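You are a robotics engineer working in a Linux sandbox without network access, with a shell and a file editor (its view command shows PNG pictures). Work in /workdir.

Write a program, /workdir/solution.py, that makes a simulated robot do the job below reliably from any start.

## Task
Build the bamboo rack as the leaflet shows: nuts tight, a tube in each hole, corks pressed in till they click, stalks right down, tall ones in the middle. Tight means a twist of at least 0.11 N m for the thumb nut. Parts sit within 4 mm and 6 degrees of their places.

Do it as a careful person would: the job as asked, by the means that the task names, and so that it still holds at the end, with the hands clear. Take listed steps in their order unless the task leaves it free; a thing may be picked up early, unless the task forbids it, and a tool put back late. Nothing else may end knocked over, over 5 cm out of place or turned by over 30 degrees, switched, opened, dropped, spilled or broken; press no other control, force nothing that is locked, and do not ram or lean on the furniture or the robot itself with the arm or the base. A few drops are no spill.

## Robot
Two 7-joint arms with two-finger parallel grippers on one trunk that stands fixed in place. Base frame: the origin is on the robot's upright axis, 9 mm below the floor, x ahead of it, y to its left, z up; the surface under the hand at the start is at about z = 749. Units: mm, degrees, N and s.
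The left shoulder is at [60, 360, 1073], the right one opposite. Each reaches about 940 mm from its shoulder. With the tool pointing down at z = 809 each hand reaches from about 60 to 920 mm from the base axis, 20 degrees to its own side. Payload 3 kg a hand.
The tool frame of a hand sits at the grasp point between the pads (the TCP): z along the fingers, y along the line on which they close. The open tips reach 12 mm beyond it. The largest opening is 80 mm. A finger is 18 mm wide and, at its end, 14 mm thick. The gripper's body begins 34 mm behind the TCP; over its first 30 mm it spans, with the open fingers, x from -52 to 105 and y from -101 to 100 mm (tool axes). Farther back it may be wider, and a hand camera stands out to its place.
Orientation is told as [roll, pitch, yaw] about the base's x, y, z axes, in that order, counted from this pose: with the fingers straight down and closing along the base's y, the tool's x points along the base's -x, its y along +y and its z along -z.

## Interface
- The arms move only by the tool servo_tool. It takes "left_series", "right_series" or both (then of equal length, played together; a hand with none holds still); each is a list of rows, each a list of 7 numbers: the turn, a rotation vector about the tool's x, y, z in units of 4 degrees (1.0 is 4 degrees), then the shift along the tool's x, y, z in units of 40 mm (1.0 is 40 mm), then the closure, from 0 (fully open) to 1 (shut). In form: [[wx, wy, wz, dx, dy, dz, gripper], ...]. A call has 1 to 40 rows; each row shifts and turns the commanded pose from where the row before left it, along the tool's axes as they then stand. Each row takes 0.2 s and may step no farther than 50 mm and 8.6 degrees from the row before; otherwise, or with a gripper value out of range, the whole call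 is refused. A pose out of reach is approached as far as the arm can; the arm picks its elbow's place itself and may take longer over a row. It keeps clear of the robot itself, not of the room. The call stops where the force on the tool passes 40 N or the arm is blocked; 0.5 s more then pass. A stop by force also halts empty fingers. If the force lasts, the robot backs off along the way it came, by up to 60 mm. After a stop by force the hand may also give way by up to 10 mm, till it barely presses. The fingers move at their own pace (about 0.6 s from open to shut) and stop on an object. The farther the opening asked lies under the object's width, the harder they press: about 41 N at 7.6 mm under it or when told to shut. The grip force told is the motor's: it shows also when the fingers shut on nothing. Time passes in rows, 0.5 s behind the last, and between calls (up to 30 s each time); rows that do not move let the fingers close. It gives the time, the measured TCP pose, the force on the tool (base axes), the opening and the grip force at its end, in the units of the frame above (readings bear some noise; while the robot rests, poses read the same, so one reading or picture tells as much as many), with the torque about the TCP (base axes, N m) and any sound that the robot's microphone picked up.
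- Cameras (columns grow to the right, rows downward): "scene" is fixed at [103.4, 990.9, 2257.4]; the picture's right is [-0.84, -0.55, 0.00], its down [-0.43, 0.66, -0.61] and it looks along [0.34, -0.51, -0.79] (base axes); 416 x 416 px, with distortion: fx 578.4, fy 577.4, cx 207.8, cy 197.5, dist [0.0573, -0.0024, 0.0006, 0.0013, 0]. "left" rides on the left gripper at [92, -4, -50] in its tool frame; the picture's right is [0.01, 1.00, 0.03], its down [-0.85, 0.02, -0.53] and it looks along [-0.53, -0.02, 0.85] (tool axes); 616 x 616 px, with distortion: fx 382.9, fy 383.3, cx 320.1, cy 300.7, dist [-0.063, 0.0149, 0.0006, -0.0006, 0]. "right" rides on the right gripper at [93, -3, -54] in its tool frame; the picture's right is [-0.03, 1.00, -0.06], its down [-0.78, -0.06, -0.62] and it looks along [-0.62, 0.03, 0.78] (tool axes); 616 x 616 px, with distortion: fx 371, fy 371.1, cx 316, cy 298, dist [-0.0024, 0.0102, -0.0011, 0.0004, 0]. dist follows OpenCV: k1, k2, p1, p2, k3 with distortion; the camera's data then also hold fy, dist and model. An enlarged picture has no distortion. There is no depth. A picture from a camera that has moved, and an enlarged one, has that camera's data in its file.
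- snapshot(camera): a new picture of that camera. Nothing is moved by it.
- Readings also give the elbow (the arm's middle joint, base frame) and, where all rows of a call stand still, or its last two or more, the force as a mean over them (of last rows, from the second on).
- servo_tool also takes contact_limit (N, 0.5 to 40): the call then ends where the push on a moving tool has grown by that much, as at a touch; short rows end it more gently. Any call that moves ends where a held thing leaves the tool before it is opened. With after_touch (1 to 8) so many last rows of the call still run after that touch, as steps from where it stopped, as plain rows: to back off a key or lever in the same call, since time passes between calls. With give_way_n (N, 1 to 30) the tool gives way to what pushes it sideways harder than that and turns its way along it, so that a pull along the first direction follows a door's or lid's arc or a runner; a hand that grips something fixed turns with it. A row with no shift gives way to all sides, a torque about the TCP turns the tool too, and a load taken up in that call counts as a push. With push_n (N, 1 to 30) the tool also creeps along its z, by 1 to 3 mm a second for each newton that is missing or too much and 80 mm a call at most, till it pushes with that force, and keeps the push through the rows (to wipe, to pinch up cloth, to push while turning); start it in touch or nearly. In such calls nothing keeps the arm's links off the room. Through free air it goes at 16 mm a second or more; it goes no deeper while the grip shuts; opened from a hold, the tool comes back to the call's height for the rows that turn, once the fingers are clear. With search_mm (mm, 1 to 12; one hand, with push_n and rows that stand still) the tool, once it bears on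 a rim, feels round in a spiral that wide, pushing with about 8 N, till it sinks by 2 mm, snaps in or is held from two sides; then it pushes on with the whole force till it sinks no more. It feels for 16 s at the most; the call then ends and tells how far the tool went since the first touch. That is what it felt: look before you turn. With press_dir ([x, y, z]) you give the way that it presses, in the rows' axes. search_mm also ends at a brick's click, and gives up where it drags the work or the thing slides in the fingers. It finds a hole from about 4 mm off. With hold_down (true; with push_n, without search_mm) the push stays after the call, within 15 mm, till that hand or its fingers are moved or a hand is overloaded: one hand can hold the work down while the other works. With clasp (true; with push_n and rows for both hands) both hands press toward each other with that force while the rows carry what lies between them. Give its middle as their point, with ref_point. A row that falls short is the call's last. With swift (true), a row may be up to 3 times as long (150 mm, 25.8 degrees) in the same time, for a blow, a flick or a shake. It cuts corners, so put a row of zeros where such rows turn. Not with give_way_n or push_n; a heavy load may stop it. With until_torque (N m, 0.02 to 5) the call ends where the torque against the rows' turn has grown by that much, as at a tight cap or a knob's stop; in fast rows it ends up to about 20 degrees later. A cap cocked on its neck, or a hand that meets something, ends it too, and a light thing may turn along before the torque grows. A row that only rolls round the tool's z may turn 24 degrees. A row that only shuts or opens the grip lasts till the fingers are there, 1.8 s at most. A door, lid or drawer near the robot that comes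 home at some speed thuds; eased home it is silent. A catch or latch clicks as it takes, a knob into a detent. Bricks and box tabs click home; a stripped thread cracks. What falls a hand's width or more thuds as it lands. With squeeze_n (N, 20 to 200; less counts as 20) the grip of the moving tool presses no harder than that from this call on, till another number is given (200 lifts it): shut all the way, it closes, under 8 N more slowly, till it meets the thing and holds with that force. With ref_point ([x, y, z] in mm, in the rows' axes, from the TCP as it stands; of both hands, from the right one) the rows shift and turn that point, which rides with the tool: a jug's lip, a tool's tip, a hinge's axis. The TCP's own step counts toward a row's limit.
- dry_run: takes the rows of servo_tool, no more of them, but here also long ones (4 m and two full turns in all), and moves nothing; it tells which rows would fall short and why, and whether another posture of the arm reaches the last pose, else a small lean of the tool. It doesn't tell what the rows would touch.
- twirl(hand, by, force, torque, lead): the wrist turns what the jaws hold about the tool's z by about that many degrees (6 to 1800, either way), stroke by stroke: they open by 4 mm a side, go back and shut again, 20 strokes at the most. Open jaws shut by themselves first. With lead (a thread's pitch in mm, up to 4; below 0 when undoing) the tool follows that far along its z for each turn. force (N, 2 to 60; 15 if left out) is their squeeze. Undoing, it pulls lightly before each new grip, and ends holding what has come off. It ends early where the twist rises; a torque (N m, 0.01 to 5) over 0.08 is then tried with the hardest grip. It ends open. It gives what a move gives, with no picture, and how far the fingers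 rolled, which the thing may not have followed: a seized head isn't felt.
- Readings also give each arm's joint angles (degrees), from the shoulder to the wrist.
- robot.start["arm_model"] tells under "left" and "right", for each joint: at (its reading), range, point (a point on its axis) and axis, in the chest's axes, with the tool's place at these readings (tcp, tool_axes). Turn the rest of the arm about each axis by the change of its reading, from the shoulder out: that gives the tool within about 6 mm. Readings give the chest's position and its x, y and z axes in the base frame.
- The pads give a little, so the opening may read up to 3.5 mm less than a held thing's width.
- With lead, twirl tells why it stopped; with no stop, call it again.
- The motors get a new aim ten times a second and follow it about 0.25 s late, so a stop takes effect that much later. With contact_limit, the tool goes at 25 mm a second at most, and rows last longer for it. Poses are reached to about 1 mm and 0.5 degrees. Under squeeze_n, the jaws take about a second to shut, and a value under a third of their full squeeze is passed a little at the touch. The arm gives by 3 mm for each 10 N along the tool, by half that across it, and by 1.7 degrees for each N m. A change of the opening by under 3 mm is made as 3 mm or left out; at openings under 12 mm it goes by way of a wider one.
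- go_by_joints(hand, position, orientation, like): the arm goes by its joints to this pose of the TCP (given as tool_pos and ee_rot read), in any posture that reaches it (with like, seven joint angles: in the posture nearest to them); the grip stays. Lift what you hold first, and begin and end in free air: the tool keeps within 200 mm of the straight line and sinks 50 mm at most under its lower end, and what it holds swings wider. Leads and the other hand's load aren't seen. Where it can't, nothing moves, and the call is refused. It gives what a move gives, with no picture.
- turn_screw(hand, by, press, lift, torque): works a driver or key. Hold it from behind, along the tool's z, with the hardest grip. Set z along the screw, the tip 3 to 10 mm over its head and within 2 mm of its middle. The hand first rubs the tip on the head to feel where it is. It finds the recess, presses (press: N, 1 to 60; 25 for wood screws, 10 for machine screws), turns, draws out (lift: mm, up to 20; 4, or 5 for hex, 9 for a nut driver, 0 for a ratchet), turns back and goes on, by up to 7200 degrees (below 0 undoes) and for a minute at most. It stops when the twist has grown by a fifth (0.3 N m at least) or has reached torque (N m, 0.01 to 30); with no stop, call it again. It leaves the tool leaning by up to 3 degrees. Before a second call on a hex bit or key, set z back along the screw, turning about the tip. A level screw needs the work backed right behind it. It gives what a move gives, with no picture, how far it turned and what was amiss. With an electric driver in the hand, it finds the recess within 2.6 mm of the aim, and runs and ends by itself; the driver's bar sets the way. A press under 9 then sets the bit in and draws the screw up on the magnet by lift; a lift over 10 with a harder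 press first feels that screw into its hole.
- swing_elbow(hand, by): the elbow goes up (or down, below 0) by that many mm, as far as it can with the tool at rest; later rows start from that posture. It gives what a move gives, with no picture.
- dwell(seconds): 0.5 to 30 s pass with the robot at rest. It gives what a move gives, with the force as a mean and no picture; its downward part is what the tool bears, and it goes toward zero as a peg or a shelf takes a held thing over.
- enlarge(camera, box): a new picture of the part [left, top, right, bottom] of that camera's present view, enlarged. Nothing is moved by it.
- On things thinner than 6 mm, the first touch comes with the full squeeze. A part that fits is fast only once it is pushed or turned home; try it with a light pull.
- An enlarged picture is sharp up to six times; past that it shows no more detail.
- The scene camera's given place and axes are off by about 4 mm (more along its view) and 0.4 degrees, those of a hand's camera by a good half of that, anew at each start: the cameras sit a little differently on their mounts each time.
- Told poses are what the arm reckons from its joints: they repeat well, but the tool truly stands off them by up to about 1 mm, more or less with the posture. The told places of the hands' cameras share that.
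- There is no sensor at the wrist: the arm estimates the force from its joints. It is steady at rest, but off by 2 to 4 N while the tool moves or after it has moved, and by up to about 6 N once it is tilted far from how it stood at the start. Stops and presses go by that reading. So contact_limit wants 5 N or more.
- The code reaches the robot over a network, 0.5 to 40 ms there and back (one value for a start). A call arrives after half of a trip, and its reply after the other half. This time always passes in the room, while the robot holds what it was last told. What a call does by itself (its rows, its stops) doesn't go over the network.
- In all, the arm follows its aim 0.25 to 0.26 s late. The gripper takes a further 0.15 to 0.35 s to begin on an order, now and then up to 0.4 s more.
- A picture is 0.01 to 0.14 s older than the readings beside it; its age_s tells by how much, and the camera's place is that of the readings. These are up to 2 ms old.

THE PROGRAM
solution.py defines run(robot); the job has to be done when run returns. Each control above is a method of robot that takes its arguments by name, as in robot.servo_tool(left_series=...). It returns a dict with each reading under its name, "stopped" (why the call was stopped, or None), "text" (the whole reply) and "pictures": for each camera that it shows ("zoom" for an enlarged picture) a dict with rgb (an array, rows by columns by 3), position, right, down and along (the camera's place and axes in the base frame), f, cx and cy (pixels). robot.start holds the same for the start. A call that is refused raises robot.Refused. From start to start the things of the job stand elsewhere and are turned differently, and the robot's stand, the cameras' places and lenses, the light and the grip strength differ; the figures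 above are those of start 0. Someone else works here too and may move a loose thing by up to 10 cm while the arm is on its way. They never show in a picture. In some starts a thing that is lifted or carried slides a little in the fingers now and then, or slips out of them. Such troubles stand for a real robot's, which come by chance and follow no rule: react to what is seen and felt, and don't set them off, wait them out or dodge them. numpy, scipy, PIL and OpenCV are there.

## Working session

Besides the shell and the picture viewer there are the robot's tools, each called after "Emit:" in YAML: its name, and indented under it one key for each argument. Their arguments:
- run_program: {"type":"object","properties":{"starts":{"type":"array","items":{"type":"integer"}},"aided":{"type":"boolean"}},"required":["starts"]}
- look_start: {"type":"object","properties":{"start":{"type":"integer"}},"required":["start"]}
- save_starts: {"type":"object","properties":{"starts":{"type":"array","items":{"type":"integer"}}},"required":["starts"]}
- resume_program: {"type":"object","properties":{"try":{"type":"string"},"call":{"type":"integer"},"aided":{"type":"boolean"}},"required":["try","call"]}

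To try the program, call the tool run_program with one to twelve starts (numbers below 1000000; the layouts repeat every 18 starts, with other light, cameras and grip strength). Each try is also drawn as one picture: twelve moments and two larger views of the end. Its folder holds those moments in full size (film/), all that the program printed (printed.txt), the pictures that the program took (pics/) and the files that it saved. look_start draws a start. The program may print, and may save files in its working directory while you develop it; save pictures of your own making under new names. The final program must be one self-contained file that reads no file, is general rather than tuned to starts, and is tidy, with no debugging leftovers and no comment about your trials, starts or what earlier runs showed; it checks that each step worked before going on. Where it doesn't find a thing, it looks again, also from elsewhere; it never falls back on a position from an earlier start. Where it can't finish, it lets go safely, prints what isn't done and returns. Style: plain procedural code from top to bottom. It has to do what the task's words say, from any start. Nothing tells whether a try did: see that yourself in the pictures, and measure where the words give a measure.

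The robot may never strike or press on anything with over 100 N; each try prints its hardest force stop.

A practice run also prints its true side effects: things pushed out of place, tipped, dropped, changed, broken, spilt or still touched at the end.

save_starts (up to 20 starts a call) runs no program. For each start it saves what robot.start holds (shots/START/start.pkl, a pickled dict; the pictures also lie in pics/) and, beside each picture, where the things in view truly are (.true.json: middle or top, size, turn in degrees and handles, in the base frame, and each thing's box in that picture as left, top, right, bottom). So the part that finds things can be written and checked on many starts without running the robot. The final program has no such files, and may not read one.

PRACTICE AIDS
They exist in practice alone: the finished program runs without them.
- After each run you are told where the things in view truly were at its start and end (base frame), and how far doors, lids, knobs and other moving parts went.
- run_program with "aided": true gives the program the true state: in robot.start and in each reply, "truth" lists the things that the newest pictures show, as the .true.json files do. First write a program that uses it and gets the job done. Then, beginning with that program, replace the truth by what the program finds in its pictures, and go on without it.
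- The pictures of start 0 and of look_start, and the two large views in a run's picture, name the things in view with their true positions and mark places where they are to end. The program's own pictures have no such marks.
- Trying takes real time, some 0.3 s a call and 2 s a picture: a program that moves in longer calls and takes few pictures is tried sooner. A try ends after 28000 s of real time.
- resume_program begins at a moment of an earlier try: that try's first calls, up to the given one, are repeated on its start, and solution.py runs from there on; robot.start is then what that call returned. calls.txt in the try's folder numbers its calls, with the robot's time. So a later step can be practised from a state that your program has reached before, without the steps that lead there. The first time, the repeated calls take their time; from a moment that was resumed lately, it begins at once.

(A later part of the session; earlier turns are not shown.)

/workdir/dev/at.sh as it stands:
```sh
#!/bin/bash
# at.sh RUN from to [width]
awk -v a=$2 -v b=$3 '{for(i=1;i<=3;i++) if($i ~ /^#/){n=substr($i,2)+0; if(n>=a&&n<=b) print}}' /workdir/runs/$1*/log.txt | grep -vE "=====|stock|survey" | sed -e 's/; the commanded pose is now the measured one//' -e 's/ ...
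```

View /workdir/runs/032_start72/film.png

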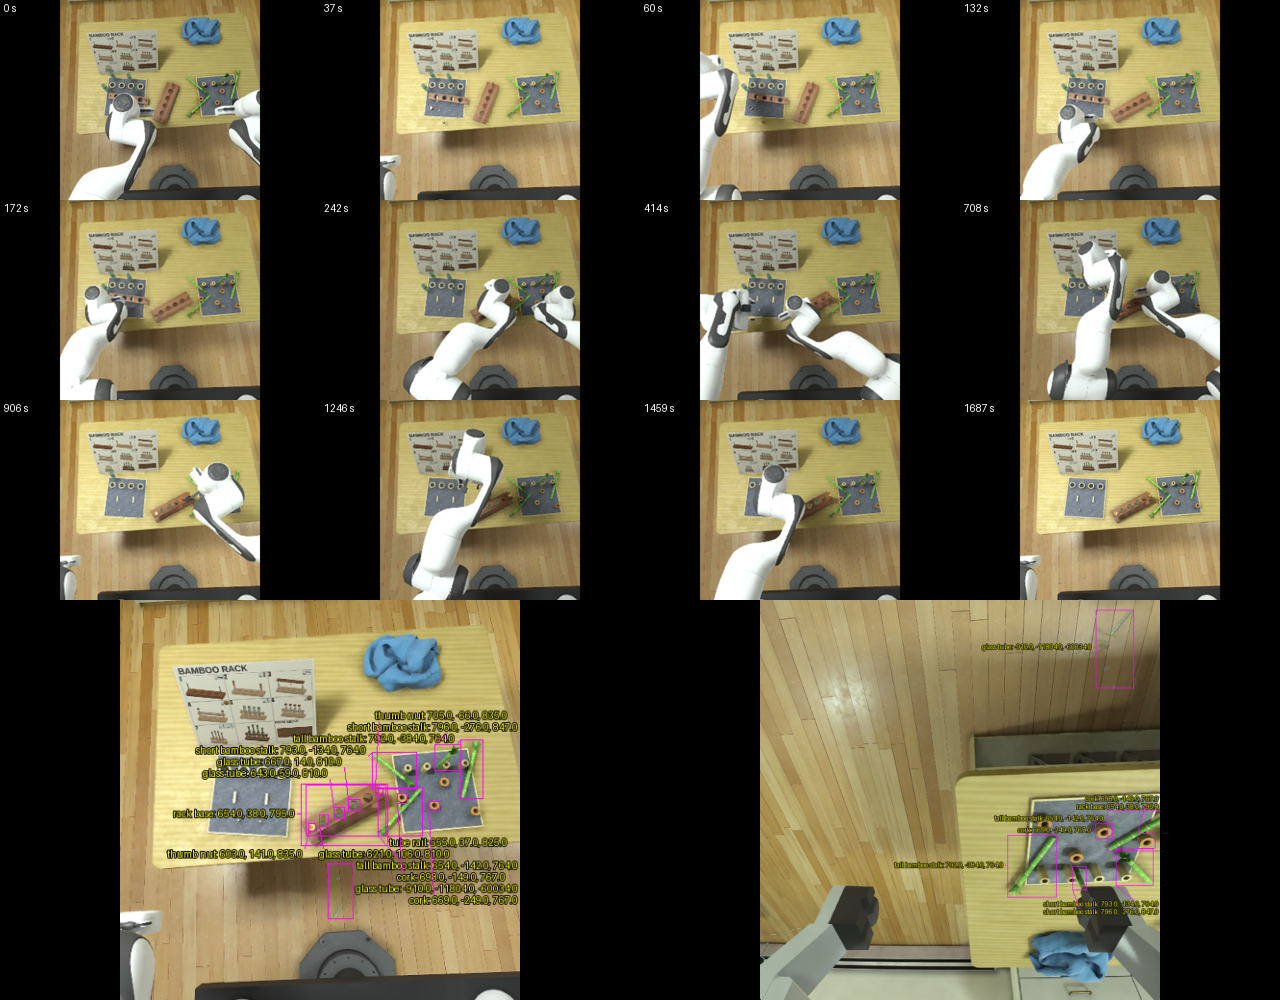

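```bash
cd /workdir; dev/at.sh 032_start75 376 430 200 | grep -v "pic \|trued\|watch"
```

```text
#376  l 4 [] -> [592.6 275.4 1030] e[-0.4 0.2 -0] F[-2.1 1.7 -0.7] w80.0 
#377 registered True 0.71 [0 0.5]
#377 measured 0.53 [0.31 -0.35 -0.02 -0.08 0.25 0] rack 0.68 [-0.1 -0.12 0.34 -0.01] host 0.7 [-0.73 0.29 0.08]
#377 error [-1.09 0.48 -10.2 0.3 -0.33 -0]
#378  r 2 [] -> [643.9 94.6 882.1] e[0.4 0.5 0.3] F[-1.5 1 1.6] w27.0 
#379  r 10 [[CL 9]] -> [643.4 94.1 869.2] e[-0.1 0 1.3] F[-1.1 0.2 2.7] w27.0 
#379 inserted [-0.07 0.04 0.13 0 -0 -0]
#380  r 2 [] -> [643.7 94.3 869.2] e[0.2 0.2 3.3] F[-1.4 -0.3 6.4] w27.0 
#381  r 2 [] -> [643.8 94.2 869.1] e[0.3 0.1 5.2] F[-1.1 -0.1 8.4] w26.8 
#382  r 2 [] -> [644.5 94.6 868.5] e[1 0.5 6.6] F[-1.4 -1.1 9.5] w26.8 
#383  r 2 [] -> [644.7 94.7 867.6] e[1.2 0.6 7.7] F[-1.6 -1.1 12.1] w25.2 
#384  r 2 [] -> [645.2 95 867.5] e[1.7 0.9 9.6] F[-2 -1.6 14.9] w25.2 
#385  r 2 [] -> [644.9 94.8 867.4] e[1.4 0.7 11.5] F[-2.2 -1.1 18] w25.2 
#386  r 2 [] -> [645.5 95.1 866.2] e[2 1 12.3] F[-2.1 -1.9 19.8] w25.2 heard: snap
#387  r 4 [] -> [644 93.9 866.1] e[0.5 -0.2 0.4] F[-2.2 -0.3 3.6] w25.2 
#388  r 2 [] -> [644 93.8 866.1] e[0.5 -0.3 0.4] F[-2.1 -1 1] w42.2 
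#389  r 4 [] -> [643.5 93.4 920.9] e[-0.1 0 -0.2] F[-0.9 -1 0.7] w42.2 
#391 registered True 0.7 [0.5 0]
#391 in place [cork -75 99.4] 0.86 [-0.77 -0.72 1.49 -0.63 0.21 -0]
#392  r 1 [] -> [644.7 94.5 898.2] e[0.1 0.3 -0.3] F[-1.2 0.2 0.9] w42.2 
#393  r 4 [] -> [644.6 93.9 898.9] e[-0 -0.3 0.4] F[-2.3 -0.3 1.2] w0.0 
#395 registered True 0.76 [0 0]
#395 in place [cork -75 99.4] 0.79 [-0.54 -0.23 1.04 -0.31 0.13 -0]
#396  r 12 [[CL 8]] -> [644.7 93.7 876.9] e[0.6 -0.3 3.3] F[-1.1 -0.2 6.4] w0.0 
#397  r 2 [] -> [645 93.8 876.9] e[0.9 -0.2 5.3] F[-2.6 -0.5 9.1] w0.0 
#398  r 2 [] -> [645.4 94.6 877] e[1.3 0.6 7.4] F[-2.9 -1.2 10.9] w0.0 
#399  r 2 [] -> [646 94.6 877.1] e[1.9 0.6 9.5] F[-3.5 -1.8 14.5] w0.0 
#400  r 2 [] -> [646 94.5 877.1] e[1.9 0.5 11.5] F[-3.7 -1.8 17.2] w0.0 
#401  r 2 [] -> [646.3 94.9 877.1] e[2.2 0.9 13.5] F[-4.1 -1.8 20.8] w0.0 
#402  r 2 [] -> [646.3 94.8 877.1] e[2.2 0.8 15.5] F[-3.6 -0.5 23.8] w0.0 
#403  r 2 [] -> [646.8 95.3 876.8] e[2.7 1.3 17.2] F[-3.3 -1 27] w0.0 
#404  r 2 [] -> [647.1 95.7 876.9] e[3 1.7 19.3] F[-4.1 -1.9 29.8] w0.0 
#405  r 2 [] -> [647.2 95.9 877.2] e[3.1 1.9 21.6] F[-4 -2.1 33.9] w0.0 
#406  r 7 [] -> [643.8 94.2 877.4] e[-0.3 0.2 0.7] F[-1.5 -0.3 2.6] w0.0 
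#407  r 3 [] -> [643.8 93.9 905.8] e[-0.3 -0.1 0.2] F[-1.3 2 1.5] w0.0 
#409 registered True 0.72 [0 0]
#409 in place [cork -75 99.4] 0.81 [0.25 0.23 1.62 -0.44 0.13 -0]
#409 SETBACK a cork would not click
#410  r 1 [] -> [645.3 94 898.5] e[0.7 -0.2 0] F[-0.5 0.8 1.9] w0.0 
#411  r 4 [] -> [644.9 94.2 898.3] e[0.3 -0 -0.2] F[-0.3 1.1 1.8] w0.0 
#413 registered True 0.71 [0 0]
#413 in place [cork -75 99.4] 0.78 [0.3 0.42 0.98 -0.34 0.08 -0]
#414  r 12 [[CL 8]] -> [645.3 94.7 877.1] e[0.4 0.1 3.6] F[-2.3 -0.9 6.5] w0.0 
#415  r 2 [] -> [645.8 95 877.1] e[0.9 0.4 5.6] F[-2.9 -1.4 10] w0.0 
#416  r 2 [] -> [646.4 95.5 877.2] e[1.5 0.9 7.7] F[-3.6 -1.5 12] w0.0 
#417  r 2 [] -> [646.4 95.6 877.2] e[1.5 1 9.7] F[-4.3 -1.8 15.4] w0.0 
#418  r 2 [] -> [646.4 96.1 876.9] e[1.5 1.5 11.4] F[-4.7 -1.5 17.9] w0.0 
#419  r 2 [] -> [646.3 96.1 876.8] e[1.4 1.5 13.3] F[-4.1 -1.7 20.5] w0.0 
#420  r 2 [] -> [646.3 96.2 876.8] e[1.4 1.6 15.3] F[-5.6 -2.9 25.1] w0.0 
#421  r 2 [] -> [646.4 96.2 876.8] e[1.5 1.6 17.3] F[-6.7 -3.8 27.4] w0.0 
#422  r 2 [] -> [646.4 96.2 876.8] e[1.5 1.6 19.3] F[-7.9 -4.8 30.9] w0.0 
#423  r 2 [] -> [646.5 96.2 876.7] e[1.6 1.6 21.2] F[-9.1 -5.9 34.3] w0.0 
#424  r 7 [] -> [645.3 94.9 877.2] e[0.4 0.3 1] F[-1.2 0 3.4] w0.0 
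#425  r 3 [] -> [644.6 94.7 905.7] e[-0.3 0.1 0.2] F[-0.7 0.1 -0.2] w0.0 
#427 registered True 0.71 [0 0]
#427 in place [cork -75 99.4] 0.8 [1.26 0.96 0.97 -0.46 0.09 -0]
#427 plan cork right lean -15 [-0.83 0 23.4] pick <[711.1 -176.4 780.3] z[0.25 0.04 -0.97] x-170> 41.9 7.94 put <[639.6 45.2 868.9] z[0.2 0.17 -0.97] x-140> 41.9 7.52 True
#428  r 10 [] -> [697.2 -177.5 933.5] e[0.1 1.3 0] F[-1.3 -1.5 0.5] w0.0 
#429  r 5 [] -> [697.1 -178.9 833.7] e[0 -0.1 0.2] F[-0.8 -0.1 0.5] w42.0 
#430 sighted cork 0.08 [1.44 -3.24 -0.02 0 0 -0]
#430 SETBACK the cork is not where it was
```

```bash
cd /workdir; dev/at.sh 032_start75 499 570 170 | grep -v "trued\|watch" | awk 'NR<40 || NR>62'
```

```text
#499 registered True 0.65 [0 0.5]
#499 in place [cork -25 99.4] 0.84 [-0.56 -1.04 0.68 -0.75 -0.06 -0]
#499 pic 54 check
#499 plan cork right lean -15 [-0.83 0 23.4] pick <[760.6 -274.2 780.5] z[0.24 0.09 -0.97] x-160> 41.9 8.35 put <[634.4 -2.42 869.5] z[0.2 0.17 -0.97] x-140> 41.9 7.29 Tr
#500  r 13 [] -> [747.4 -280.2 983.5] e[0.1 -1.1 -0.1] F[-2.1 -0.2 0.8] w41.5 
#501  r 7 [] -> [747.1 -278.6 834.1] e[-0.2 0.5 0.5] F[-0.3 -1.1 1.1] w41.5 
#502 sighted cork 0.9 [-0.01 0.63 -0.03 0 0 -0]
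#502 pic 55 pick
#503  r 2 [] -> [752.3 -275.4 815.3] e[0.2 1.3 1.1] F[-1.3 -0.3 1.4] w41.5 
#504  r 10 [[CL 8]] -> [761 -273.4 780.6] e[0.4 0.2 0.2] F[-1 0.9 1.5] w41.5 
#505  r 2 [[squeeze_n 200]] -> [761 -273.5 780.7] e[0.3 0 0.2] F[-1 0.9 1.5] w27.0 
#506  r 5 [] -> [761 -273.3 828.1] e[0 0.2 -0.6] F[-1.2 0.5 0.8] w27.0 
#507  r 15 [] -> [633.8 -2.4 977.9] e[-0.6 0 -0.2] F[-1.3 -0.5 1.5] w27.0 
#508  r 5 [] -> [634.3 -3.3 888.1] e[-0.1 -0.9 -0.5] F[-1 -0.6 1.4] w27.0 
#510 registered True 0.64 [0.5 0]
#510 measured 0.57 [0.09 0.01 -0.23 -0 0.31 0] rack 0.58 [-0.39 -0.22 0.42 0.09] host 0.56 [-0.21 -0.37 -0.32]
#510 pic 56 align
#510 error [-0.28 0.01 -11.3 0.07 -0.09 -0]
#511  r 2 [] -> [635 -3.9 883.2] e[1 -0.6 0.4] F[-1.7 0.9 1] w27.0 
#512  r 10 [[CL 9]] -> [635 -3.9 874.5] e[1 -0.6 6.1] F[-1.9 -1.1 1.2] w27.0 st 9: CONTACT
#512 inserted [1.02 -0.58 4.87 0 -0 0]
#513  r 2 [] -> [634.4 -3.1 876.5] e[0.6 0.1 -0.2] F[-1.3 -2.1 0.9] w27.0 
#514  r 4 [] -> [634.9 -3.9 874.3] e[1.1 -0.7 3.7] F[-1.1 -1.5 8.3] w27.0 
#515  r 2 [] -> [634.2 -3.7 876.2] e[0.2 -0.1 -0.3] F[-0.9 0 0.9] w27.0 
#516  r 3 [] -> [635 -3.8 874.3] e[1 -0.2 3.7] F[-1.2 0.2 7.4] w27.0 
#517  r 2 [] -> [634.3 -3.2 876] e[0.1 -0.2 -0.5] F[-0.6 0.2 1.3] w27.0 
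#518  r 3 [] -> [635.1 -3.5 874.2] e[0.9 -0.5 3.6] F[-1.7 -1.3 8.3] w27.0 
#519  r 2 [] -> [634.6 -3.7 876.4] e[1.1 -0.3 -0] F[-0.3 0 -0.4] w27.0 
#520  r 3 [] -> [633.9 -3.9 874.3] e[0.4 -0.5 3.7] F[-1.5 -1.1 8.2] w27.0 
#521  r 2 [] -> [633.8 -4 876.3] e[-0.6 -0.4 -0.2] F[-1.3 -0.7 0.8] w27.0 
#522  r 3 [] -> [634.8 -3.8 874.1] e[0.4 -0.2 3.5] F[-0.9 0 6.4] w27.0 
#523  r 2 [] -> [633.4 -3.5 876.3] e[-0.4 -0.7 -0] F[-2.2 0.5 1.6] w27.0 
#524  r 3 [] -> [634.2 -3 873.7] e[0.4 -0.2 3.1] F[-1.7 -0.3 6.4] w27.0 
#525  r 2 [] -> [633.5 -4.8 876.2] e[-0.2 -1 0.3] F[-1 -0.2 0.3] w27.0 
#526  r 3 [] -> [634.6 -3.6 874.2] e[0.9 0.2 3.6] F[-0.9 -0.5 5.8] w27.0 
#527  r 2 [] -> [634.4 -3.6 876.5] e[-0.2 -0.5 0.1] F[-1.9 -0.8 1.1] w27.0 
#528  r 3 [] -> [634.8 -2.8 874.2] e[0.2 0.3 3.6] F[-1.2 -2 6.3] w27.0 
#529  r 2 [] -> [633.1 -2.7 876.1] e[-0.3 0.4 -0.3] F[-1.5 -0.1 0.7] w27.0 
#530  r 3 [] -> [634.5 -3.2 873.7] e[1.1 -0.1 3.1] F[-1.7 -1 7.4] w27.0 
#553  r 4 [] -> [636 -1.9 875] e[1.2 1.1 4.4] F[0 -1.7 8.9] w27.0 
#554  r 3 [] -> [633.9 -2.3 877.5] e[0.7 0.7 0.3] F[-0.9 -0.1 0.7] w27.0 
#555  r 4 [] -> [633.9 -2.6 875.2] e[0.7 0.4 4.6] F[-1.5 -0.1 7.9] w27.0 
#556  r 3 [] -> [634.2 -3.7 877.7] e[-0.2 0.5 0.3] F[-0.8 0.1 1.2] w27.0 
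#557  r 4 [] -> [635.4 -3.6 875.5] e[1 0.6 4.9] F[-0.8 -0.1 9.2] w27.0 
#558  r 3 [] -> [634.2 -2.7 878] e[-0.1 -0.3 0.3] F[-2.1 -0.3 0.1] w27.0 
#559  r 4 [] -> [635 -1.9 874.3] e[0.7 0.5 3.7] F[-0.8 -0.3 8.1] w27.0 
#560  r 2 [] -> [632.9 -3.6 876.5] e[-0.2 0.2 0] F[-1 -0.3 0.6] w27.0 
#561  r 3 [] -> [633.2 -3.7 875] e[0.1 0.1 4.4] F[-1.1 -0.8 7.5] w27.0 
#562  r 7 [[CL 9]] -> [634.3 -3 871.4] e[0.3 0.3 3] F[-1.2 0.5 5.4] w25.5 
#562 inserted [0.32 0.32 1.77 0 -0 -0]
#563  r 2 [] -> [634.4 -2.7 871.3] e[0.4 0.6 4.9] F[-1.1 -0.1 9] w25.5 
#564  r 2 [] -> [634.8 -2.3 869.9] e[0.8 1 5.5] F[-1.3 0.5 9.7] w25.5 
#565  r 2 [] -> [634.5 -2.4 869.9] e[0.5 0.9 7.5] F[-1.1 0.8 13.3] w25.2 
#566  r 2 [] -> [634.7 -2.2 867.2] e[0.7 1.1 6.8] F[-0.8 0.5 13] w25.2 
#567  r 2 [] -> [634.8 -2 867.1] e[0.8 1.3 8.7] F[-0.9 0.2 15.6] w25.2 
#568  r 2 [] -> [635.5 -1.5 866.9] e[1.5 1.8 10.5] F[-1.3 1.2 18.9] w25.2 
#569  r 2 [] -> [635.6 -1.2 866.9] e[1.6 2.1 12.5] F[-1.7 1.2 21.5] w25.5 
#570  r 2 [] -> [635.6 -1.3 866.8] e[1.6 2 14.4] F[-1.4 0.9 24.8] w25.5 
```

```bash
cd /workdir; grep " pic " runs/032_start75/log.txt | awk '{print $3,$5,$6}' | sed -n 54,80p | tr '\n' ';'; cd dev; cat dm.py; python3 dm.py 032_start75 500 56 57 
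```

```text
#499 54 check;#502 55 pick;#510 56 align;#577 57 check;#619 58 check;#619 59 check;#619 60 stock;#622 61 pick;#637 62 align;#645 63 align;#653 64 align;#740 65 align;#827 66 align;#913 67 pick;#926 68 align;#1011 69 align;#1019 70 align;#1106 71 align;#1114 72 align;#1197 73 align;#1201 74 align;#1324 75 check;#1324 76 stock;#1330 77 check;#1344 78 check;#1349 79 pick;#1359 80 align;"""dm.py RUN height n1 n2 ... : montage of debug pictures"""
import cv2,sys,glob,numpy as np
r,h=sys.argv[1],int(sys.argv[2]); T=[]
for n in sys.argv[3:]:
    n,_,sel=n.partition(':')
    f=glob.glob(f'/workdir/runs/{r}*/d{int(n):03d}_*.jpg')[0]; im=cv2.imread(f); s=len(im)
    for k in range(im.shape[1]//s):
        if sel and str(k) not in sel: continue
        t=cv2.resize(im[:,k*s:k*s+s],(h,h),interpolation=cv2.INTER_AREA); cv2.putText(t,f.split('/')[-1][1:-4],(4,16),0,.55,(0,0,255),2); T.append(t)
c=min(len(T),max(1,1500//h))
while len(T)%c: T.append(T[0]*0)
cv2.imwrite('/workdir/view/m.png',np.vstack([np.hstack(T[i:i+c]) for i in range(0,len(T),c)]))
```

View /workdir/view/m.png

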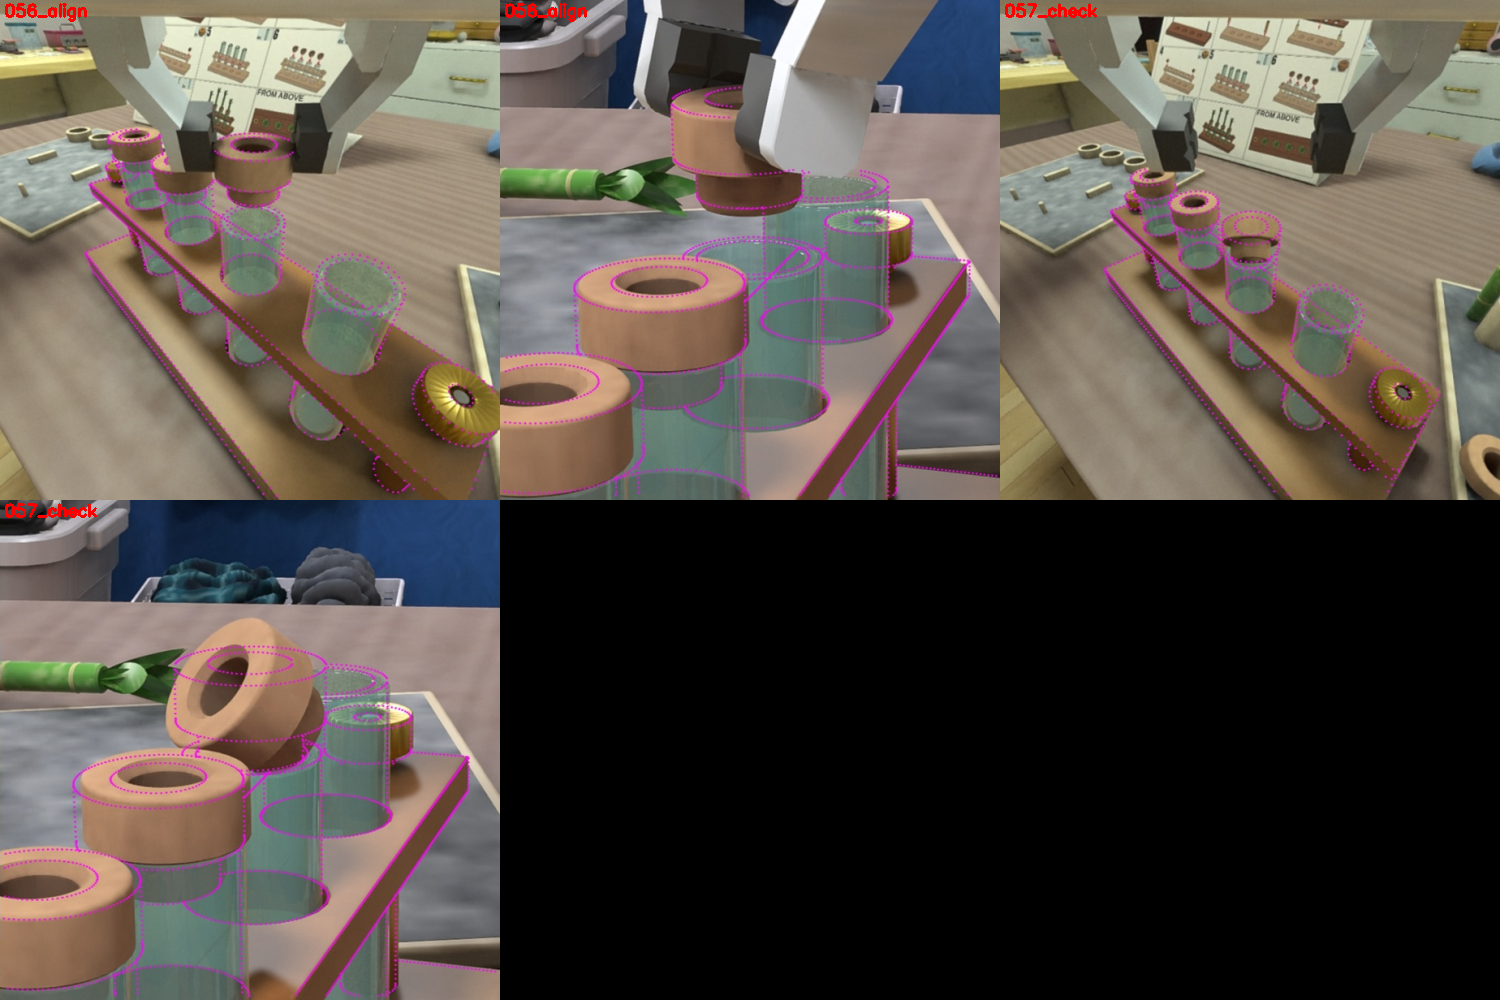

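```bash
cd /workdir/dev; cat lib.py; cat t5.py; grep " stock " ../runs/032_start75/log.txt | tail -2 | cut -c1-300; grep " survey " ../runs/032_start75/log.txt | head -1 | cut -c1-2200; ls ../runs/032_start75/*stock.jpg | tail -1
```

```text
import glob,pickle,os,sys,time,json
os.environ.setdefault('OMP_NUM_THREADS','1'); os.environ.setdefault('OPENBLAS_NUM_THREADS','1')
for _f in sorted(glob.glob('/workdir/dev/src/*.py')): exec(compile(open(_f).read(),_f,'exec'))
now.vain=[]; now.setbacks=0; now.chance=np.random.default_rng(0)
np.set_printoptions(precision=2,suppress=True,linewidth=170)
NAMES={'rack base':'base','brass sleeve':'sleeve','tube rail':'rail','glass tube':'tube','short bamboo stalk':'short stalk','tall bamboo stalk':'tall stalk','thumb nut':'nut','cork':'cork'}
def load(s,tags=('first','survey')):
    A=pickle.load(open(f'/workdir/data/{s}/pics.pkl','rb'))
    now.scale=1.0; now.camera_error={h:np.eye(4) for h in HANDS}
    def hands(p):
        if 'read' not in p: return [gripper(pose_of(*p['tool']),80)]
        return [gripper(pose_of(p['read'][h+'_tool_pos'],tool_axes(*p['read'][h+'_ee_rot'])),80) for h in HANDS]
    V=[make_view(p,p['cam'],hands(p)) for p in A if p['tag'] in ('first','survey')]
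    f=f'/workdir/data/{s}/cal2.pkl'
    if os.path.exists(f):
        poses,now.camera_error,pts=pickle.load(open(f,'rb'))
        for v,p in zip(V,poses): v.pose=p
    else:
        pts=calibrate(V); pickle.dump(([v.pose for v in V],now.camera_error,pts),open(f,'wb'))
    if 'geo' in tags: V=[make_view(p,p['cam'],hands(p)) for p in A if p['tag']=='geo' and 'box' in p]
    T=[dict(t,kind=NAMES[t['name']]) for t in A[0]['truth']]
    return V,pts,T
def draw(view,bodies,k=1,col=(255,0,255),spacing=None,im=None):
    if im is None: im=cv2.resize(view.rgb,None,fx=k,fy=k,interpolation=cv2.INTER_CUBIC)
    for b in bodies:
        sp=spacing or max(.5,5*pixel_size(view,b.pose[:3,3])/k)
        P,_=shown_edges(view,[b],sp,[o for o in bodies if o is not b])
        for u in project(view,P): cv2.circle(im,(int(((u[0]+.5)*k-.5)*8),int(((u[1]+.5)*k-.5)*8)),5,col,-1,cv2.LINE_AA,3)
    return im
def sheet(ims,cols,size=None,out='/workdir/view/m.png',tags=None):
    c=[]
    for i,im in enumerate(ims):
        im=np.ascontiguousarray(im[::-1,::-1])
        if size: im=cv2.resize(im,(size,size),interpolation=cv2.INTER_AREA)
        if tags: cv2.putText(im,str(tags[i]),(4,16),0,.5,(255,0,0),2)
        c.append(im)
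    while len(c)%cols: c.append(0*c[0])
    cv2.imwrite(out,np.vstack([np.hstack(c[i:i+cols]) for i in range(0,len(c),cols)])[...,::-1])
def cmp(found,T):
    out=[]
    for b in found:
        m=middle_of(b); c=[t for t in T if t['kind']==b.kind]
        t=min(c,key=lambda t:np.linalg.norm(np.array(t['centre'])-m)) if c else None
        e=np.linalg.norm(np.array(t['centre'])-m) if t else 99
        out.append('%s%.2f/%s%s'%(b.kind[0] if 'stalk' in b.kind else '',b.score,'%.1f'%e if e<20 else '?' if b.kind=='cork' else 'XXX',' t%d'%tilt(b.pose) if tilt(b.pose)>3 else ''))
    return ', '.join(out)
def fixed(s):
    V,pts,T=load(s); f=f'/workdir/data/{s}/fixed.pkl'; c=np.array(T[0]['centre'],float)
    if not os.path.exists(f):
        base=find_boards('base',V,c,(100,100),[T[0]['foot_top_z'][0]],True)[0]; now.scale=base.scale; now.table=base.pose[2,3]
        L=c+[0,290,0];R=c+[0,-290,0]; L[0]=R[0]=730
        rail=find_boards('rail',V,L,(200,200),[now.table+18],True)[0]; now.scale=rail.scale
        sc=find_mat('tube holder',V,L)+find_mat('stalk holder',V,R)
        pickle.dump((now.scale,now.table,[(b.kind,b.pose) for b in [base,rail]+sc]),open(f,'wb'))
    now.scale,now.table,B=pickle.load(open(f,'rb')); B=[thing(*b) for b in B]; now.base=B[0]; B+=find_leaflet(pts,V); now.scenery=B[2:]
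    return V,pts,T,B,np.array([730,c[1],0])
exec(open('/workdir/dev/debug.py').read().split('def note')[0].replace('open("log.txt", "w")','None'))
def note(*a): print(*[_f(x) for x in a])
def show(*a): pass
def checkpoint(*a): pass
def state(run,n):
    pass
    vars(now).update(pickle.load(open(f'/workdir/runs/{run}/state{n}.pkl','rb')))
def shot(run,n):
    d=pickle.load(open(f'/workdir/runs/{run}/d{n:03d}.pkl','rb')); vars(now).update(d['state']); V=[]
    for v in d['views']:
        w=make_view(dict(rgb=cv2.imdecode(v['jpg'],1),f=v['f'],cx=v['centre'][0],cy=v['centre'][1],right=X_AXIS,down=Y_AXIS,along=UP,position=UP),v['hand'],v['hands']); w.pose=v['pose']; V.append(w)
    return V,d['bodies']
COL={'base':(150,90,40),'rail':(190,110,70),'sleeve':(220,170,0),'nut':(255,0,0),'tube':(0,170,200),'cork':(200,0,200),'short stalk':(0,200,0),'tall stalk':(0,110,0),'mat':(215,215,225),'leaflet':(170,170,170),'hand':(0,0,255)}
def topview(extra=(),k=0.7,title=''):
    y0=now.scenery[0].pose[1,3]-290; im=np.full((int(620*k),int(1000*k),3),255,np.uint8)
    px=lambda P:np.int32(np.c_[(y0+500-P[:,1])*k,(1040-P[:,0])*k])
    for b in sorted(obstacles(),key=lambda b:b.kind!='mat')+list(extra):
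        for s in b.solids:
            h=cv2.convexHull(px(to_world(b.pose,surface([s],5)))); c=COL.get(b.kind,(90,90,90))
            if b.kind in('hand','leaflet') or 'holder' in b.kind or any(b is e for e in extra): cv2.polylines(im,[h],True,c,1)
            else: cv2.fillPoly(im,[h],c)
    a=np.radians(np.arange(-80,80,2))
    for h in HANDS: cv2.polylines(im,[px(shoulder(h)[:2]+790*np.c_[np.cos(a),np.sin(a)])],False,(255,150,150),1)
    cv2.polylines(im,[px(to_world(now.table_edge,[[0,-700,0],[0,700,0]]))],False,(0,0,0),1)
    cv2.putText(im,str(title),(4,20),0,.7,(0,0,0),2); return im[::-1,::-1]
fmt=_f
def raw(run,n=14):
    "survey views of a run as the robot gave them"
    state(run,0); fs=[f for f in sorted(glob.glob(f'/workdir/runs/{run}/pics/*.png')) if '/000_' not in f and 'zoom' not in f][:n]; V=[]
    for f in fs:
        p=json.load(open(f[:-4]+'.json')); p['rgb']=cv2.imread(f)[...,::-1].copy(); h='left' if 'left' in f else 'right'
        cam=pose_of(p['position'],Rotation.from_matrix(np.c_[p["right"],p["down"],p["along"]]).as_matrix())
        V.append(make_view(p,h,[gripper(cam@inverse(now.camera[h]),80)]))
    return V
from lib import *
def world(s):
    V,pts,T,O,C=fixed(s); C[0]=780; f=f'/workdir/data/{s}/world.pkl'
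    st=pickle.load(open(f'/workdir/shots/{s}/start.pkl','rb'))
    vars(now).update(middle=C[1],read=st,arms=st['arm_model'],chest=pose_of(st['chest position'],np.transpose(st['chest axes'])),mounted={},held=None,parts=[O[1]],rests=[thing('rests',O[2].pose)])
    if not os.path.exists(f):
        for kind in ("short stalk", "tube", "cork", "sleeve", "nut"): find_missing(kind,V,C,(300,640))
        pickle.dump(([(b.kind,b.pose) for b in now.parts],find_table_edge(V,O[0].pose[:3,3])),open(f,'wb')); print(s,len(now.parts),[c for c in cmp(now.parts,T).split(',') if 'XXX' in c])
    P,now.table_edge=pickle.load(open(f,'rb')); now.parts=[thing(*p) for p in P]
    err=now.camera_error; now.camera_error=dict.fromkeys(HANDS,np.eye(4))
    now.lens = {hand: make_view(st["pictures"][hand], hand, []) for hand in HANDS}
    now.camera = {hand: inverse(tool(hand)) @ now.lens[hand].pose for hand in HANDS}; now.camera_error=err
    return V
def desc(p): return '%s%s l%d h%d c%.0f/%.0f'%(p.hand[0].upper(),'' if hasattr(p.put.body,'step') else '>RELAY',p.grip.lean,p.grip.pose[2,3],p.pick.cost,p.put.cost-getattr(p.put.body,'cost',0))
if __name__=='__main__':
  for s in map(int,sys.argv[1:]):
    world(s); t0=time.time(); out=[]; p=plan_base(); hands=[]
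    if p: out.append('BASE %s %s'%(np.round(difference(now.base.pose,p.put.body.pose)[[0,1,5]]*[1,1,57.3]),desc(p))); old=now.base; now.base=thing('base',p.put.body.pose); hands=[old]
    out.append('strain %.1f'%rack_strain(now.base.pose)); last=None
    cv2.imwrite(f'/workdir/view/top{s}.png',topview(hands,title=s)[::-1,::-1,::-1])
    for n in range(30):
        seats=open_seats()
        if not seats: break
        t=time.time()
        try: p=plan_step(seats)
        except Setback as e:
            out.append('FAIL(%s)'%e); cv2.imwrite(f'/workdir/view/fail{s}.png',topview(title=s)[::-1,::-1,::-1]); break
        else:
            k=p.pick.body.kind; out.append(('' if k==last else k.upper()[:5]+' ')+desc(p)+(' %.0fs'%(time.time()-t) if time.time()-t>8 else '')); last=k
            now.parts=[q for q in now.parts if q is not p.pick.body]; seat=p.put.body
        if hasattr(seat,'step'): now.mounted[seat.step]=inverse(now.base.pose)@seat.pose
        else: now.parts.append(thing(seat.kind,seat.pose))
    print(s,'%.0fs'%(time.time()-t0),'; '.join(out),flush=True)
5490  3215 #1766 stock [[short stalk <[888.4 -375.6 758.3] z[-0.96 0.26 0.09] x54> 0.67]]
5535  3277 #1806 stock [[short stalk <[888.6 -375.8 758.2] z[-0.96 0.26 0.09] x54> 0.66]]
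 108    62 #46 survey 0.97 748.5 [[leaflet <[941.4 291.6 824.2] z[0.5 0.05 0.87] x5> 0] [mat <[700.2 372.8 747.7] z[0 0 1] x-80> 0.75] [tube holder <[752 467.3 755.9] z[0 0 1] x-81> 0.77] [tube holder <[761.5 410.1 756.2] z[0 0 1] x-81> 0.87] [tube holder <[771 353.2 756.6] z[0 0 1] x-81> 0.86] [tube holder <[780.8 296.2 756.5] z[0 0 1] x-81> 0.87] [mat <[730 -231.8 747.2] z[0 0 1] x-72> 0.76] [stalk holder <[768.2 -130.5 756.3] z[0 0 1] x-72> 0.88] [stalk holder <[785.4 -185.8 756.2] z[0 0 1] x-72> 0.66] [stalk holder <[802.7 -241 756.2] z[0 0 1] x-72> 0.75] [stalk holder <[819.5 -296.3 756.6] z[0 0 1] x-72> 0.76] [rail <[685.2 382 765.1] z[0 0 1] x-89> 0.91] [short stalk <[783.5 -116.1 758.3] z[-0.01 0 1] x0> 0.72] [short stalk <[781.4 -201.1 758.7] z[-0.01 0 1] x0> 0.69] [short stalk <[886 -377.6 758.9] z[-0.97 0.24 0.09] x55> 0.61] [tall stalk <[818 -241.6 758.6] z[0 0 1] x0> 0.57] [tube <[781.1 233.3 748] z[-0.01 0 1] x0> 0.7] [tube <[755 497.4 755.6] z[-0.01 0 1] x0> 0.69] [tube <[816.9 370.2 756] z[0 -0.01 1] x0> 0.57] [tube <[832.2 422.6 748.3] z[-0.01 0.02 1] x0> 0.55] [cork <[711.9 -176.2 757] z[0 0 1] x0> 0.91] [cork <[761.4 -273.9 757.2] z[0 0 1] x0> 0.9] [cork <[678.1 -329.3 757.3] z[0 0 1] x0> 0.89] [cork <[663.4 -140.4 756.8] z[0 0 1] x0> 0.87] [sleeve <[816.2 332.7 756.1] z[0 0 1] x0> 0.78] [sleeve <[864.8 222.8 748.8] z[0 0 1] x0> 0.74] [nut <[584.8 -124.2 749.1] z[0 0 1] x0> 0.82] [nut <[610.4 -237.7 756.6] z[0 0 1] x0> 0.76] [base <[650.4 33.2 748.1] z[0 0 1] x-123> 0.87]]
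../runs/032_start75/d099_stock.jpg
```

```bash
cd /workdir/dev; sed -n '/^def axis_points/,$p' src/50_find.py; python3 dm.py 032_start75 700 99:01
```

```text
def axis_points(body, count=8):
    return to_world(body.pose, np.linspace(0.1, 0.9, count)[:, None] * UP * length_of(body.kind))


def credit(body):
    """A found body's score, less something for each time that a hand has looked for it there in vain."""
    return body.score - 0.3 * sum(np.linalg.norm(middle_of(body) - place) < 15 for place in now.vain)


def accept(candidates, views, others, count, least):
    """The best candidates that several views show, that rest on something and that stand inside nothing else."""
    taken = []
    for body in sorted(candidates, key=credit, reverse=True):
        rivals = [other for other in (*others, *taken) if other.kind not in ("mat", HOLDER.get(body.kind))]
        shown = sum(int(look_up(view.free, project(view, middle_of(body)))) for view in views)
        if (body.score > least and shown >= 3 and to_local(now.table_edge, middle_of(body))[0] > -10
                and all(distance_to(other, axis_points(body)).min() > body.solids[0][3] / 2 for other in rivals)):
            skin = to_world(body.pose, surface(with_leaves(body).solids, 4.0))
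            gaps = [skin[:, 2].min() - now.table] + [distance_to(other, skin).min() for other in (*others, *taken)]
            if gaps[0] > -8 and min(gaps) < 4.5:
                taken.append(body)
    return taken[:count]


def find_small(kind, views, centre, reach, others, count):
    """Sleeves, nuts or corks: upright if there are enough of those, else on any face."""
    length, radius = length_of(kind), thing(kind, np.eye(4)).solids[0][3]
    lying = [turn(UP, yaw) @ turn(Y_AXIS, 90) for yaw in (range(0, 180, 10) if kind == "sleeve" else range(0, 360, 20))]
    fallen = [pose_of(UP * radius, axes) for axes in lying] + [pose_of(UP * length, turn(Y_AXIS, 180))] * (kind != "sleeve")
    on_table = [(rise, centre, reach) for rise in (0, MAT)]
    on_rack = [(rise, now.base.pose[:3, 3], (130, 130)) for rise in (POCKET_FLOOR, BASE_TOP, RAIL_TOP)]
    candidates, upright = [], [np.eye(4)]
    for poses, areas, least in ((upright, on_table, 0.55), (fallen, on_table, 0.42), (upright + fallen, on_rack, 0.36)):
        rough = [body for pose, (rise, *area) in product(poses, areas)
                 for body in sweep(thing(kind, shifted(pose, UP * (now.table + rise * now.scale))), views, *area, 15)
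                 if accept([body], views, others, 1, 0)]
        candidates += [refined(body, views, 2.5, (8, 8, 0) if 0 < tilt(body.pose) < 179 else 0, others) for body in best_of(rough, 3 * count + len(poses))]
        found = accept(candidates, views, others, count, least)
        if sum(credit(body) > least for body in found) == count:
            break
    return found


def greenness(view, point):
    """How much greener than its surroundings each pixel is, for things about as far away as the point."""
    if not hasattr(view, "green"):
        logs = np.log(cv2.GaussianBlur(view.rgb.astype(np.float32), (0, 0), 1.2) + 12)
        width = int(np.clip(70 * view.f / np.linalg.norm(view.pose[:3, 3] - point), 31, 301))
        green = logs @ np.float32([-0.78, 1, -0.22])
        around = cv2.morphologyEx(green, cv2.MORPH_OPEN, np.ones((width, width)))
        view.green = green - np.maximum(around + np.median(green - around), np.percentile(green, 85))
    return view.green


def tinted(points, views, level, others=()):
    """For each point, the share of the views in which it looks green."""
    green, seen = np.zeros((2, len(points)))
    for view in views:
        pixels = project(view, points)
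        free = look_up(view.free, pixels) * ~hidden(points, view.pose[:3, 3], [body for body in others if body.kind not in HOLDER])
        green += free * np.clip(look_up(greenness(view, points[len(points) // 2]), pixels) / level - 0.5, 0, 1)
        seen += free
    return green / np.maximum(seen, min(3, len(views)))


def run_through(points, middle, axis, radius):
    """Which points lie along a line, in the unbroken run that is nearest to its middle."""
    along = (points - middle) @ axis
    near = ((points - middle) ** 2).sum(1) - along ** 2 < radius ** 2
    ordered = np.sort(np.r_[along[near], 0])
    breaks = ordered[:-1][np.diff(ordered) > 14] + 1
    return near & (along > breaks[breaks < 0].max(initial=-np.inf)) & (along < breaks[breaks > 0].min(initial=np.inf))


def straight_runs(points, radius, shortest):
    """Splits points into straight runs of about that radius; gives the middle and the direction of each."""
    chance, runs = np.random.default_rng(0), []
    while len(runs) < 10 and len(points) > 20:
        sample = points[chance.permutation(len(points))[:2000]]
        lines = [((a + b) / 2, unit(b - a)) for a, b in chance.choice(sample, (1500, 2))
                 if 0.5 * shortest < np.linalg.norm(b - a) < 2 * shortest]
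        middle, axis = max(lines, key=lambda line: run_through(sample, *line, radius).sum(), default=(0 * UP, UP))
        for _ in range(3):
            members = points[run_through(points, middle, axis, radius + 1.5)]
            if len(members) < shortest * radius ** 2 / 60:
                return runs
            middle, axis = members.mean(0), np.linalg.eigh(np.cov(members.T))[1][:, 2]
        runs.append((middle, axis * np.sign(axis[2] + 1e-9)))
        points = points[~run_through(points, middle, axis, radius + 7)]
    return runs


def stalk_along(line, views, others):
    """The stalk on the axis of a pose. Its green length, pale nodes and dark leaves tell its kind and which way it lies."""
    axis, steps = line[:3, 2], span(260, 1.0)
    points = line[:3, 3] + steps[:, None] * axis
    red, seen = np.zeros(len(steps)), 1e-6
    for view in views:
        facing = points + 5.5 * unit(np.cross(axis, np.cross(view.pose[:3, 3] - points, axis)))
        free = look_up(view.free, project(view, facing)) * ~hidden(facing, view.pose[:3, 3], others)
        profile = np.log(look_up(view.rgb[..., 0], project(view, facing)) + 12.0)
        red += free * np.clip(profile - np.median(profile[abs(steps) < 50]), -0.4, 0.4)
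        seen += free
    red, green = red / seen, tinted(points, views, STALK_TINT, others)
    node = np.clip(5 * (red - np.maximum(np.roll(red, 5), np.roll(red, -5))), 0, 1) * np.roll(green, 6) * np.roll(green, -6)
    upright, best = axis[2] > 0.9, (40, None)
    for kind, way in product(STEM, (1,) if upright else (1, -1)):
        stalk, stem = thing(kind, pose_of(line[:3, 3], turn_onto(UP, way * axis))), STEM[kind] * now.scale
        feet = (support_at(line[:3, 3]) - line[2, 3]) / axis[2] + span(4, 0.5) if upright else span(70, 0.5) - way * stem / 1.6
        along = way * (steps - feet[:, None])
        merit = (((along > 0) & (along < stem + 32)) @ (green - 0.1 - 0.5 * (seen > 1)) - 4 * ((along > stem + 2) & (along < stem + 17)) @ (red * green)
                 + 25 * sum(np.interp(feet + way * z, steps, node - 0.3 * (seen > 1)) for _, z, _ in stalk.circles))
        if merit.max() > best[0]:
            best = merit.max(), placed(stalk, shifted(stalk.pose, feet[merit.argmax()] * axis))
    return best[1]


def tube_along(line, views, others):
    """The tube on the axis of a pose. Its open end is where one looks through one wall instead of two."""
    axis, length = line[:3, 2], length_of("tube")
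    tube = thing("tube", shifted(line, -axis * length / 2))
    slides = span(25, 0.5)[:, None] * axis
    tube = placed(tube, shifted(tube.pose, slides[scores([tube], views, slides, others).argmax()]))
    paling = []
    for view, (end, inward) in product(views, ((to_world(tube.pose, UP * length), -axis), (tube.pose[:3, 3], axis))):
        slant = np.tan(np.arcsin(min(0.85, abs(unit(end - view.pose[:3, 3]) @ axis))))
        pixels = project(view, end + np.array([[0], [5 * slant], [16 * slant + 2], [20 * slant + 2]]) * inward)
        paling.append(look_up(greenness(view, end), pixels) @ [-1, -1, 1, 1] * (slant > 0.45) * look_up(view.free, pixels).all())
    top, foot = (np.mean([p for p in paling[k::2] if p] or [0]) for k in (0, 1))
    return tube if top > foot or axis[2] > 0.9 else placed(tube, tube.pose @ pose_of(UP * length, turn(X_AXIS, 180)))


def find_long(kind, views, centre, reach, others, count):
    """Tubes, or stalks of either length, standing or lying: found by their colour, then fitted by their outline."""
    level, along = (STALK_TINT, stalk_along) if kind in STEM else (TUBE_TINT, tube_along)
    points = grid(span(reach[0], 6), span(reach[1], 6), np.arange(4, length_of(kind) + 12, 6)) + [*centre[:2], now.table]
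    points = points[tinted(points, views, level) > 0.45]
    for body in others:
        points = points[distance_to(body, points) > (30 if body.kind in STEM and kind == "tube" else 0)]
    points = np.vstack([(points[:, None] + grid(*[(-1.5, 1.5)] * 3)).reshape(-1, 3), [*centre[:2], now.table]])
    points = points[tinted(points, views, level, others) > 0.8]
    candidates, half = [], thing(kind, np.eye(4)).solids[0][6] / 2
    runs = straight_runs(points, thing(kind, np.eye(4)).solids[0][3], 0.6 * length_of(kind))
    if kind == "tube":
        runs += [(middle_of(body), UP) for body in sweep(thing(kind, pose_of(UP * (now.table + 4))), views, centre, reach, 30)
                 if tinted(axis_points(body), views, level).mean() > 0.95 - body.score][:10]
    for middle, axis in runs:
        body = thing(kind, pose_of(middle - half * axis, turn_onto(UP, axis)))
        body = refined(body, views, (5, 5, 0.1), (8, 8, 0), others, reaches=(5, 4, 2.5, 1.5), spacing=4.0)
        body = along(shifted(body.pose, half * body.pose[:3, 2]), views, others) if body.score > 0.15 else None
        body = body and refined(body, views, 1.5, (2, 2, 0), others, reaches=(1.5, 0.8, 0.4))
        if body and tinted(axis_points(body), views, level, others).mean() > min(0.65, 1.4 - 1.5 * body.score):
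            candidates.append(body)
    return accept(candidates, views, others, count, 0.33)
```

View /workdir/view/m.png

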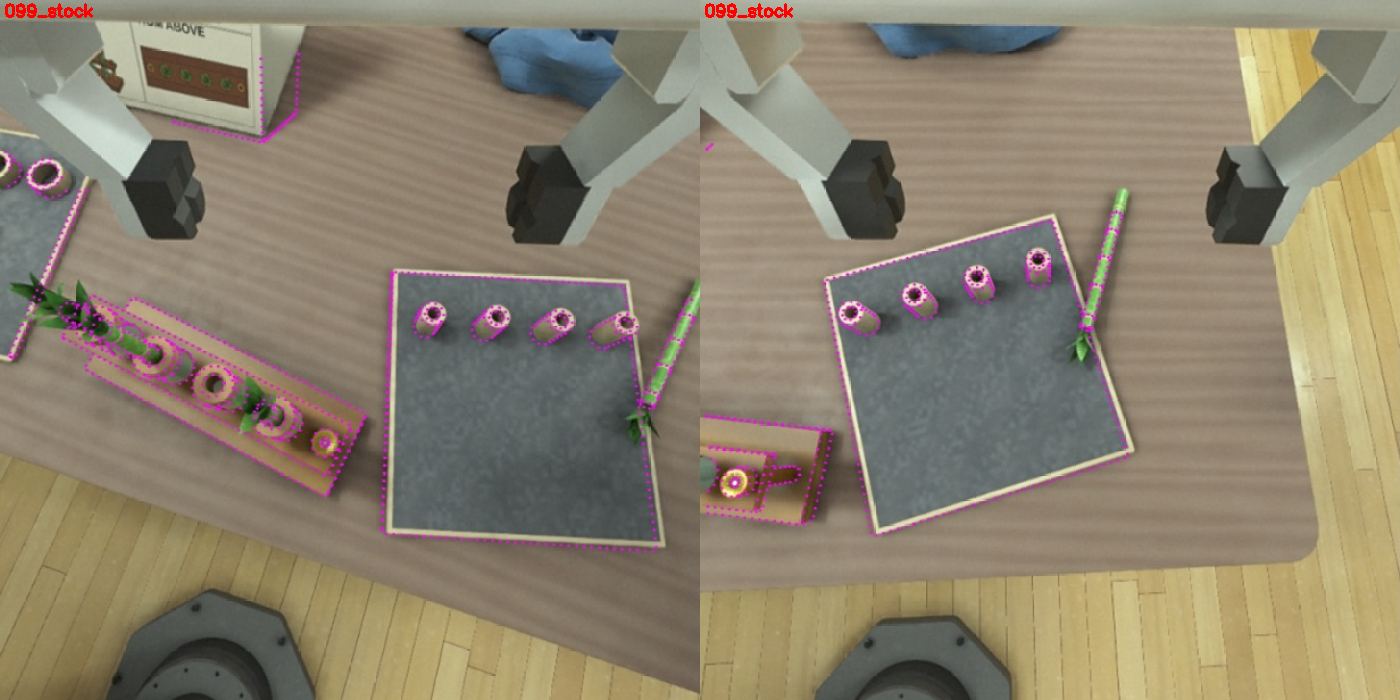

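```bash
cd /workdir/dev; cat t11.py; sed -n '1,/^def axis_points/p' src/50_find.py | grep -n "^def \|\"\"\"" | head -40; grep -n "^def " src/40_view.py
```

```text
import lib
from lib import *
def offline(run):
    V=raw(run)
    def fb():
        f=[b for v in V[:2] for b in find_boards("base",[v],np.array([710,80,745.]),(250,400),[745.],True)]
        return best_of(f)[0],V[:2]
    lib.find_base=fb; lib.overview=lambda:V[2:]; lib.note=lambda *a:None
    survey(); return V
if __name__=='__main__':
    for run in sys.argv[1:]:
        t=time.time(); V=offline(run); print(run,'%ds'%(time.time()-t),len(now.parts))
        print('  '+'; '.join('%s %s t%d %.2f'%(b.kind,fmt(np.round(middle_of(b))),tilt(b.pose),b.score) for b in now.parts))
        pickle.dump((V,{k:v for k,v in vars(now).items()}),open(f'/tmp/{run}.pkl','wb'))
3:def best_of(bodies, count=1):
7:def sweep(body, views, centre, reach, count):
8:    """Slides a body over a level area; returns it at the places where its outline matches best."""
25:def rows_of_four(found, spacing):
26:    """Poses of the rows of four evenly spaced things that best explain what was found, the best first."""
40:def find_boards(kind, views, centre, reach, heights, resize=False):
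41:    """The base or the rail, found by its row of holes; the likeliest first."""
58:def find_mat(holder, views, centre):
59:    """A mat and its four holders, which stand along its far edge."""
70:def edge_near(a, b, views, direction, reach):
71:    """How far along the direction the clearest straight edge lies from the line a to b, and how clear it is."""
82:def find_table_edge(views, behind):
83:    """A pose on the table's front edge, ahead of a point on the table; its x axis points onto the table."""
92:def find_leaflet(points, views):
93:    """The leaflet as a solid: the steep plane that holds most of the points above the table."""
116:def support_at(point):
117:    """The height of the table or of the mat that lies there."""
122:def axis_points(body, count=8):
3:def make_view(picture, hand, hands):
29:def rays(view, pixels):
33:def project(view, points):
38:def pixel_size(view, point):
42:def look_up(image, pixels):
47:def matched_features(views):
63:def crossing(poses_a, rays_a, poses_b, rays_b):
73:def calibrate(views):
104:def shown_edges(view, group, spacing, others=()):
115:def agreement(view, points, tangents, shifts):
123:def scores(group, views, shifts=np.zeros((1, 3)), others=(), spacing=2.0):
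134:def nearest_edges(view, points, tangents, reach):
157:def fit(groups, slacks, views, reaches=(2.5, 1.5, 0.8, 0.5, 0.3), others=(), spacing=2.0, resize=False):
198:def refined(body, views, shifts=3.0, turns=0.0, others=(), **options):
```

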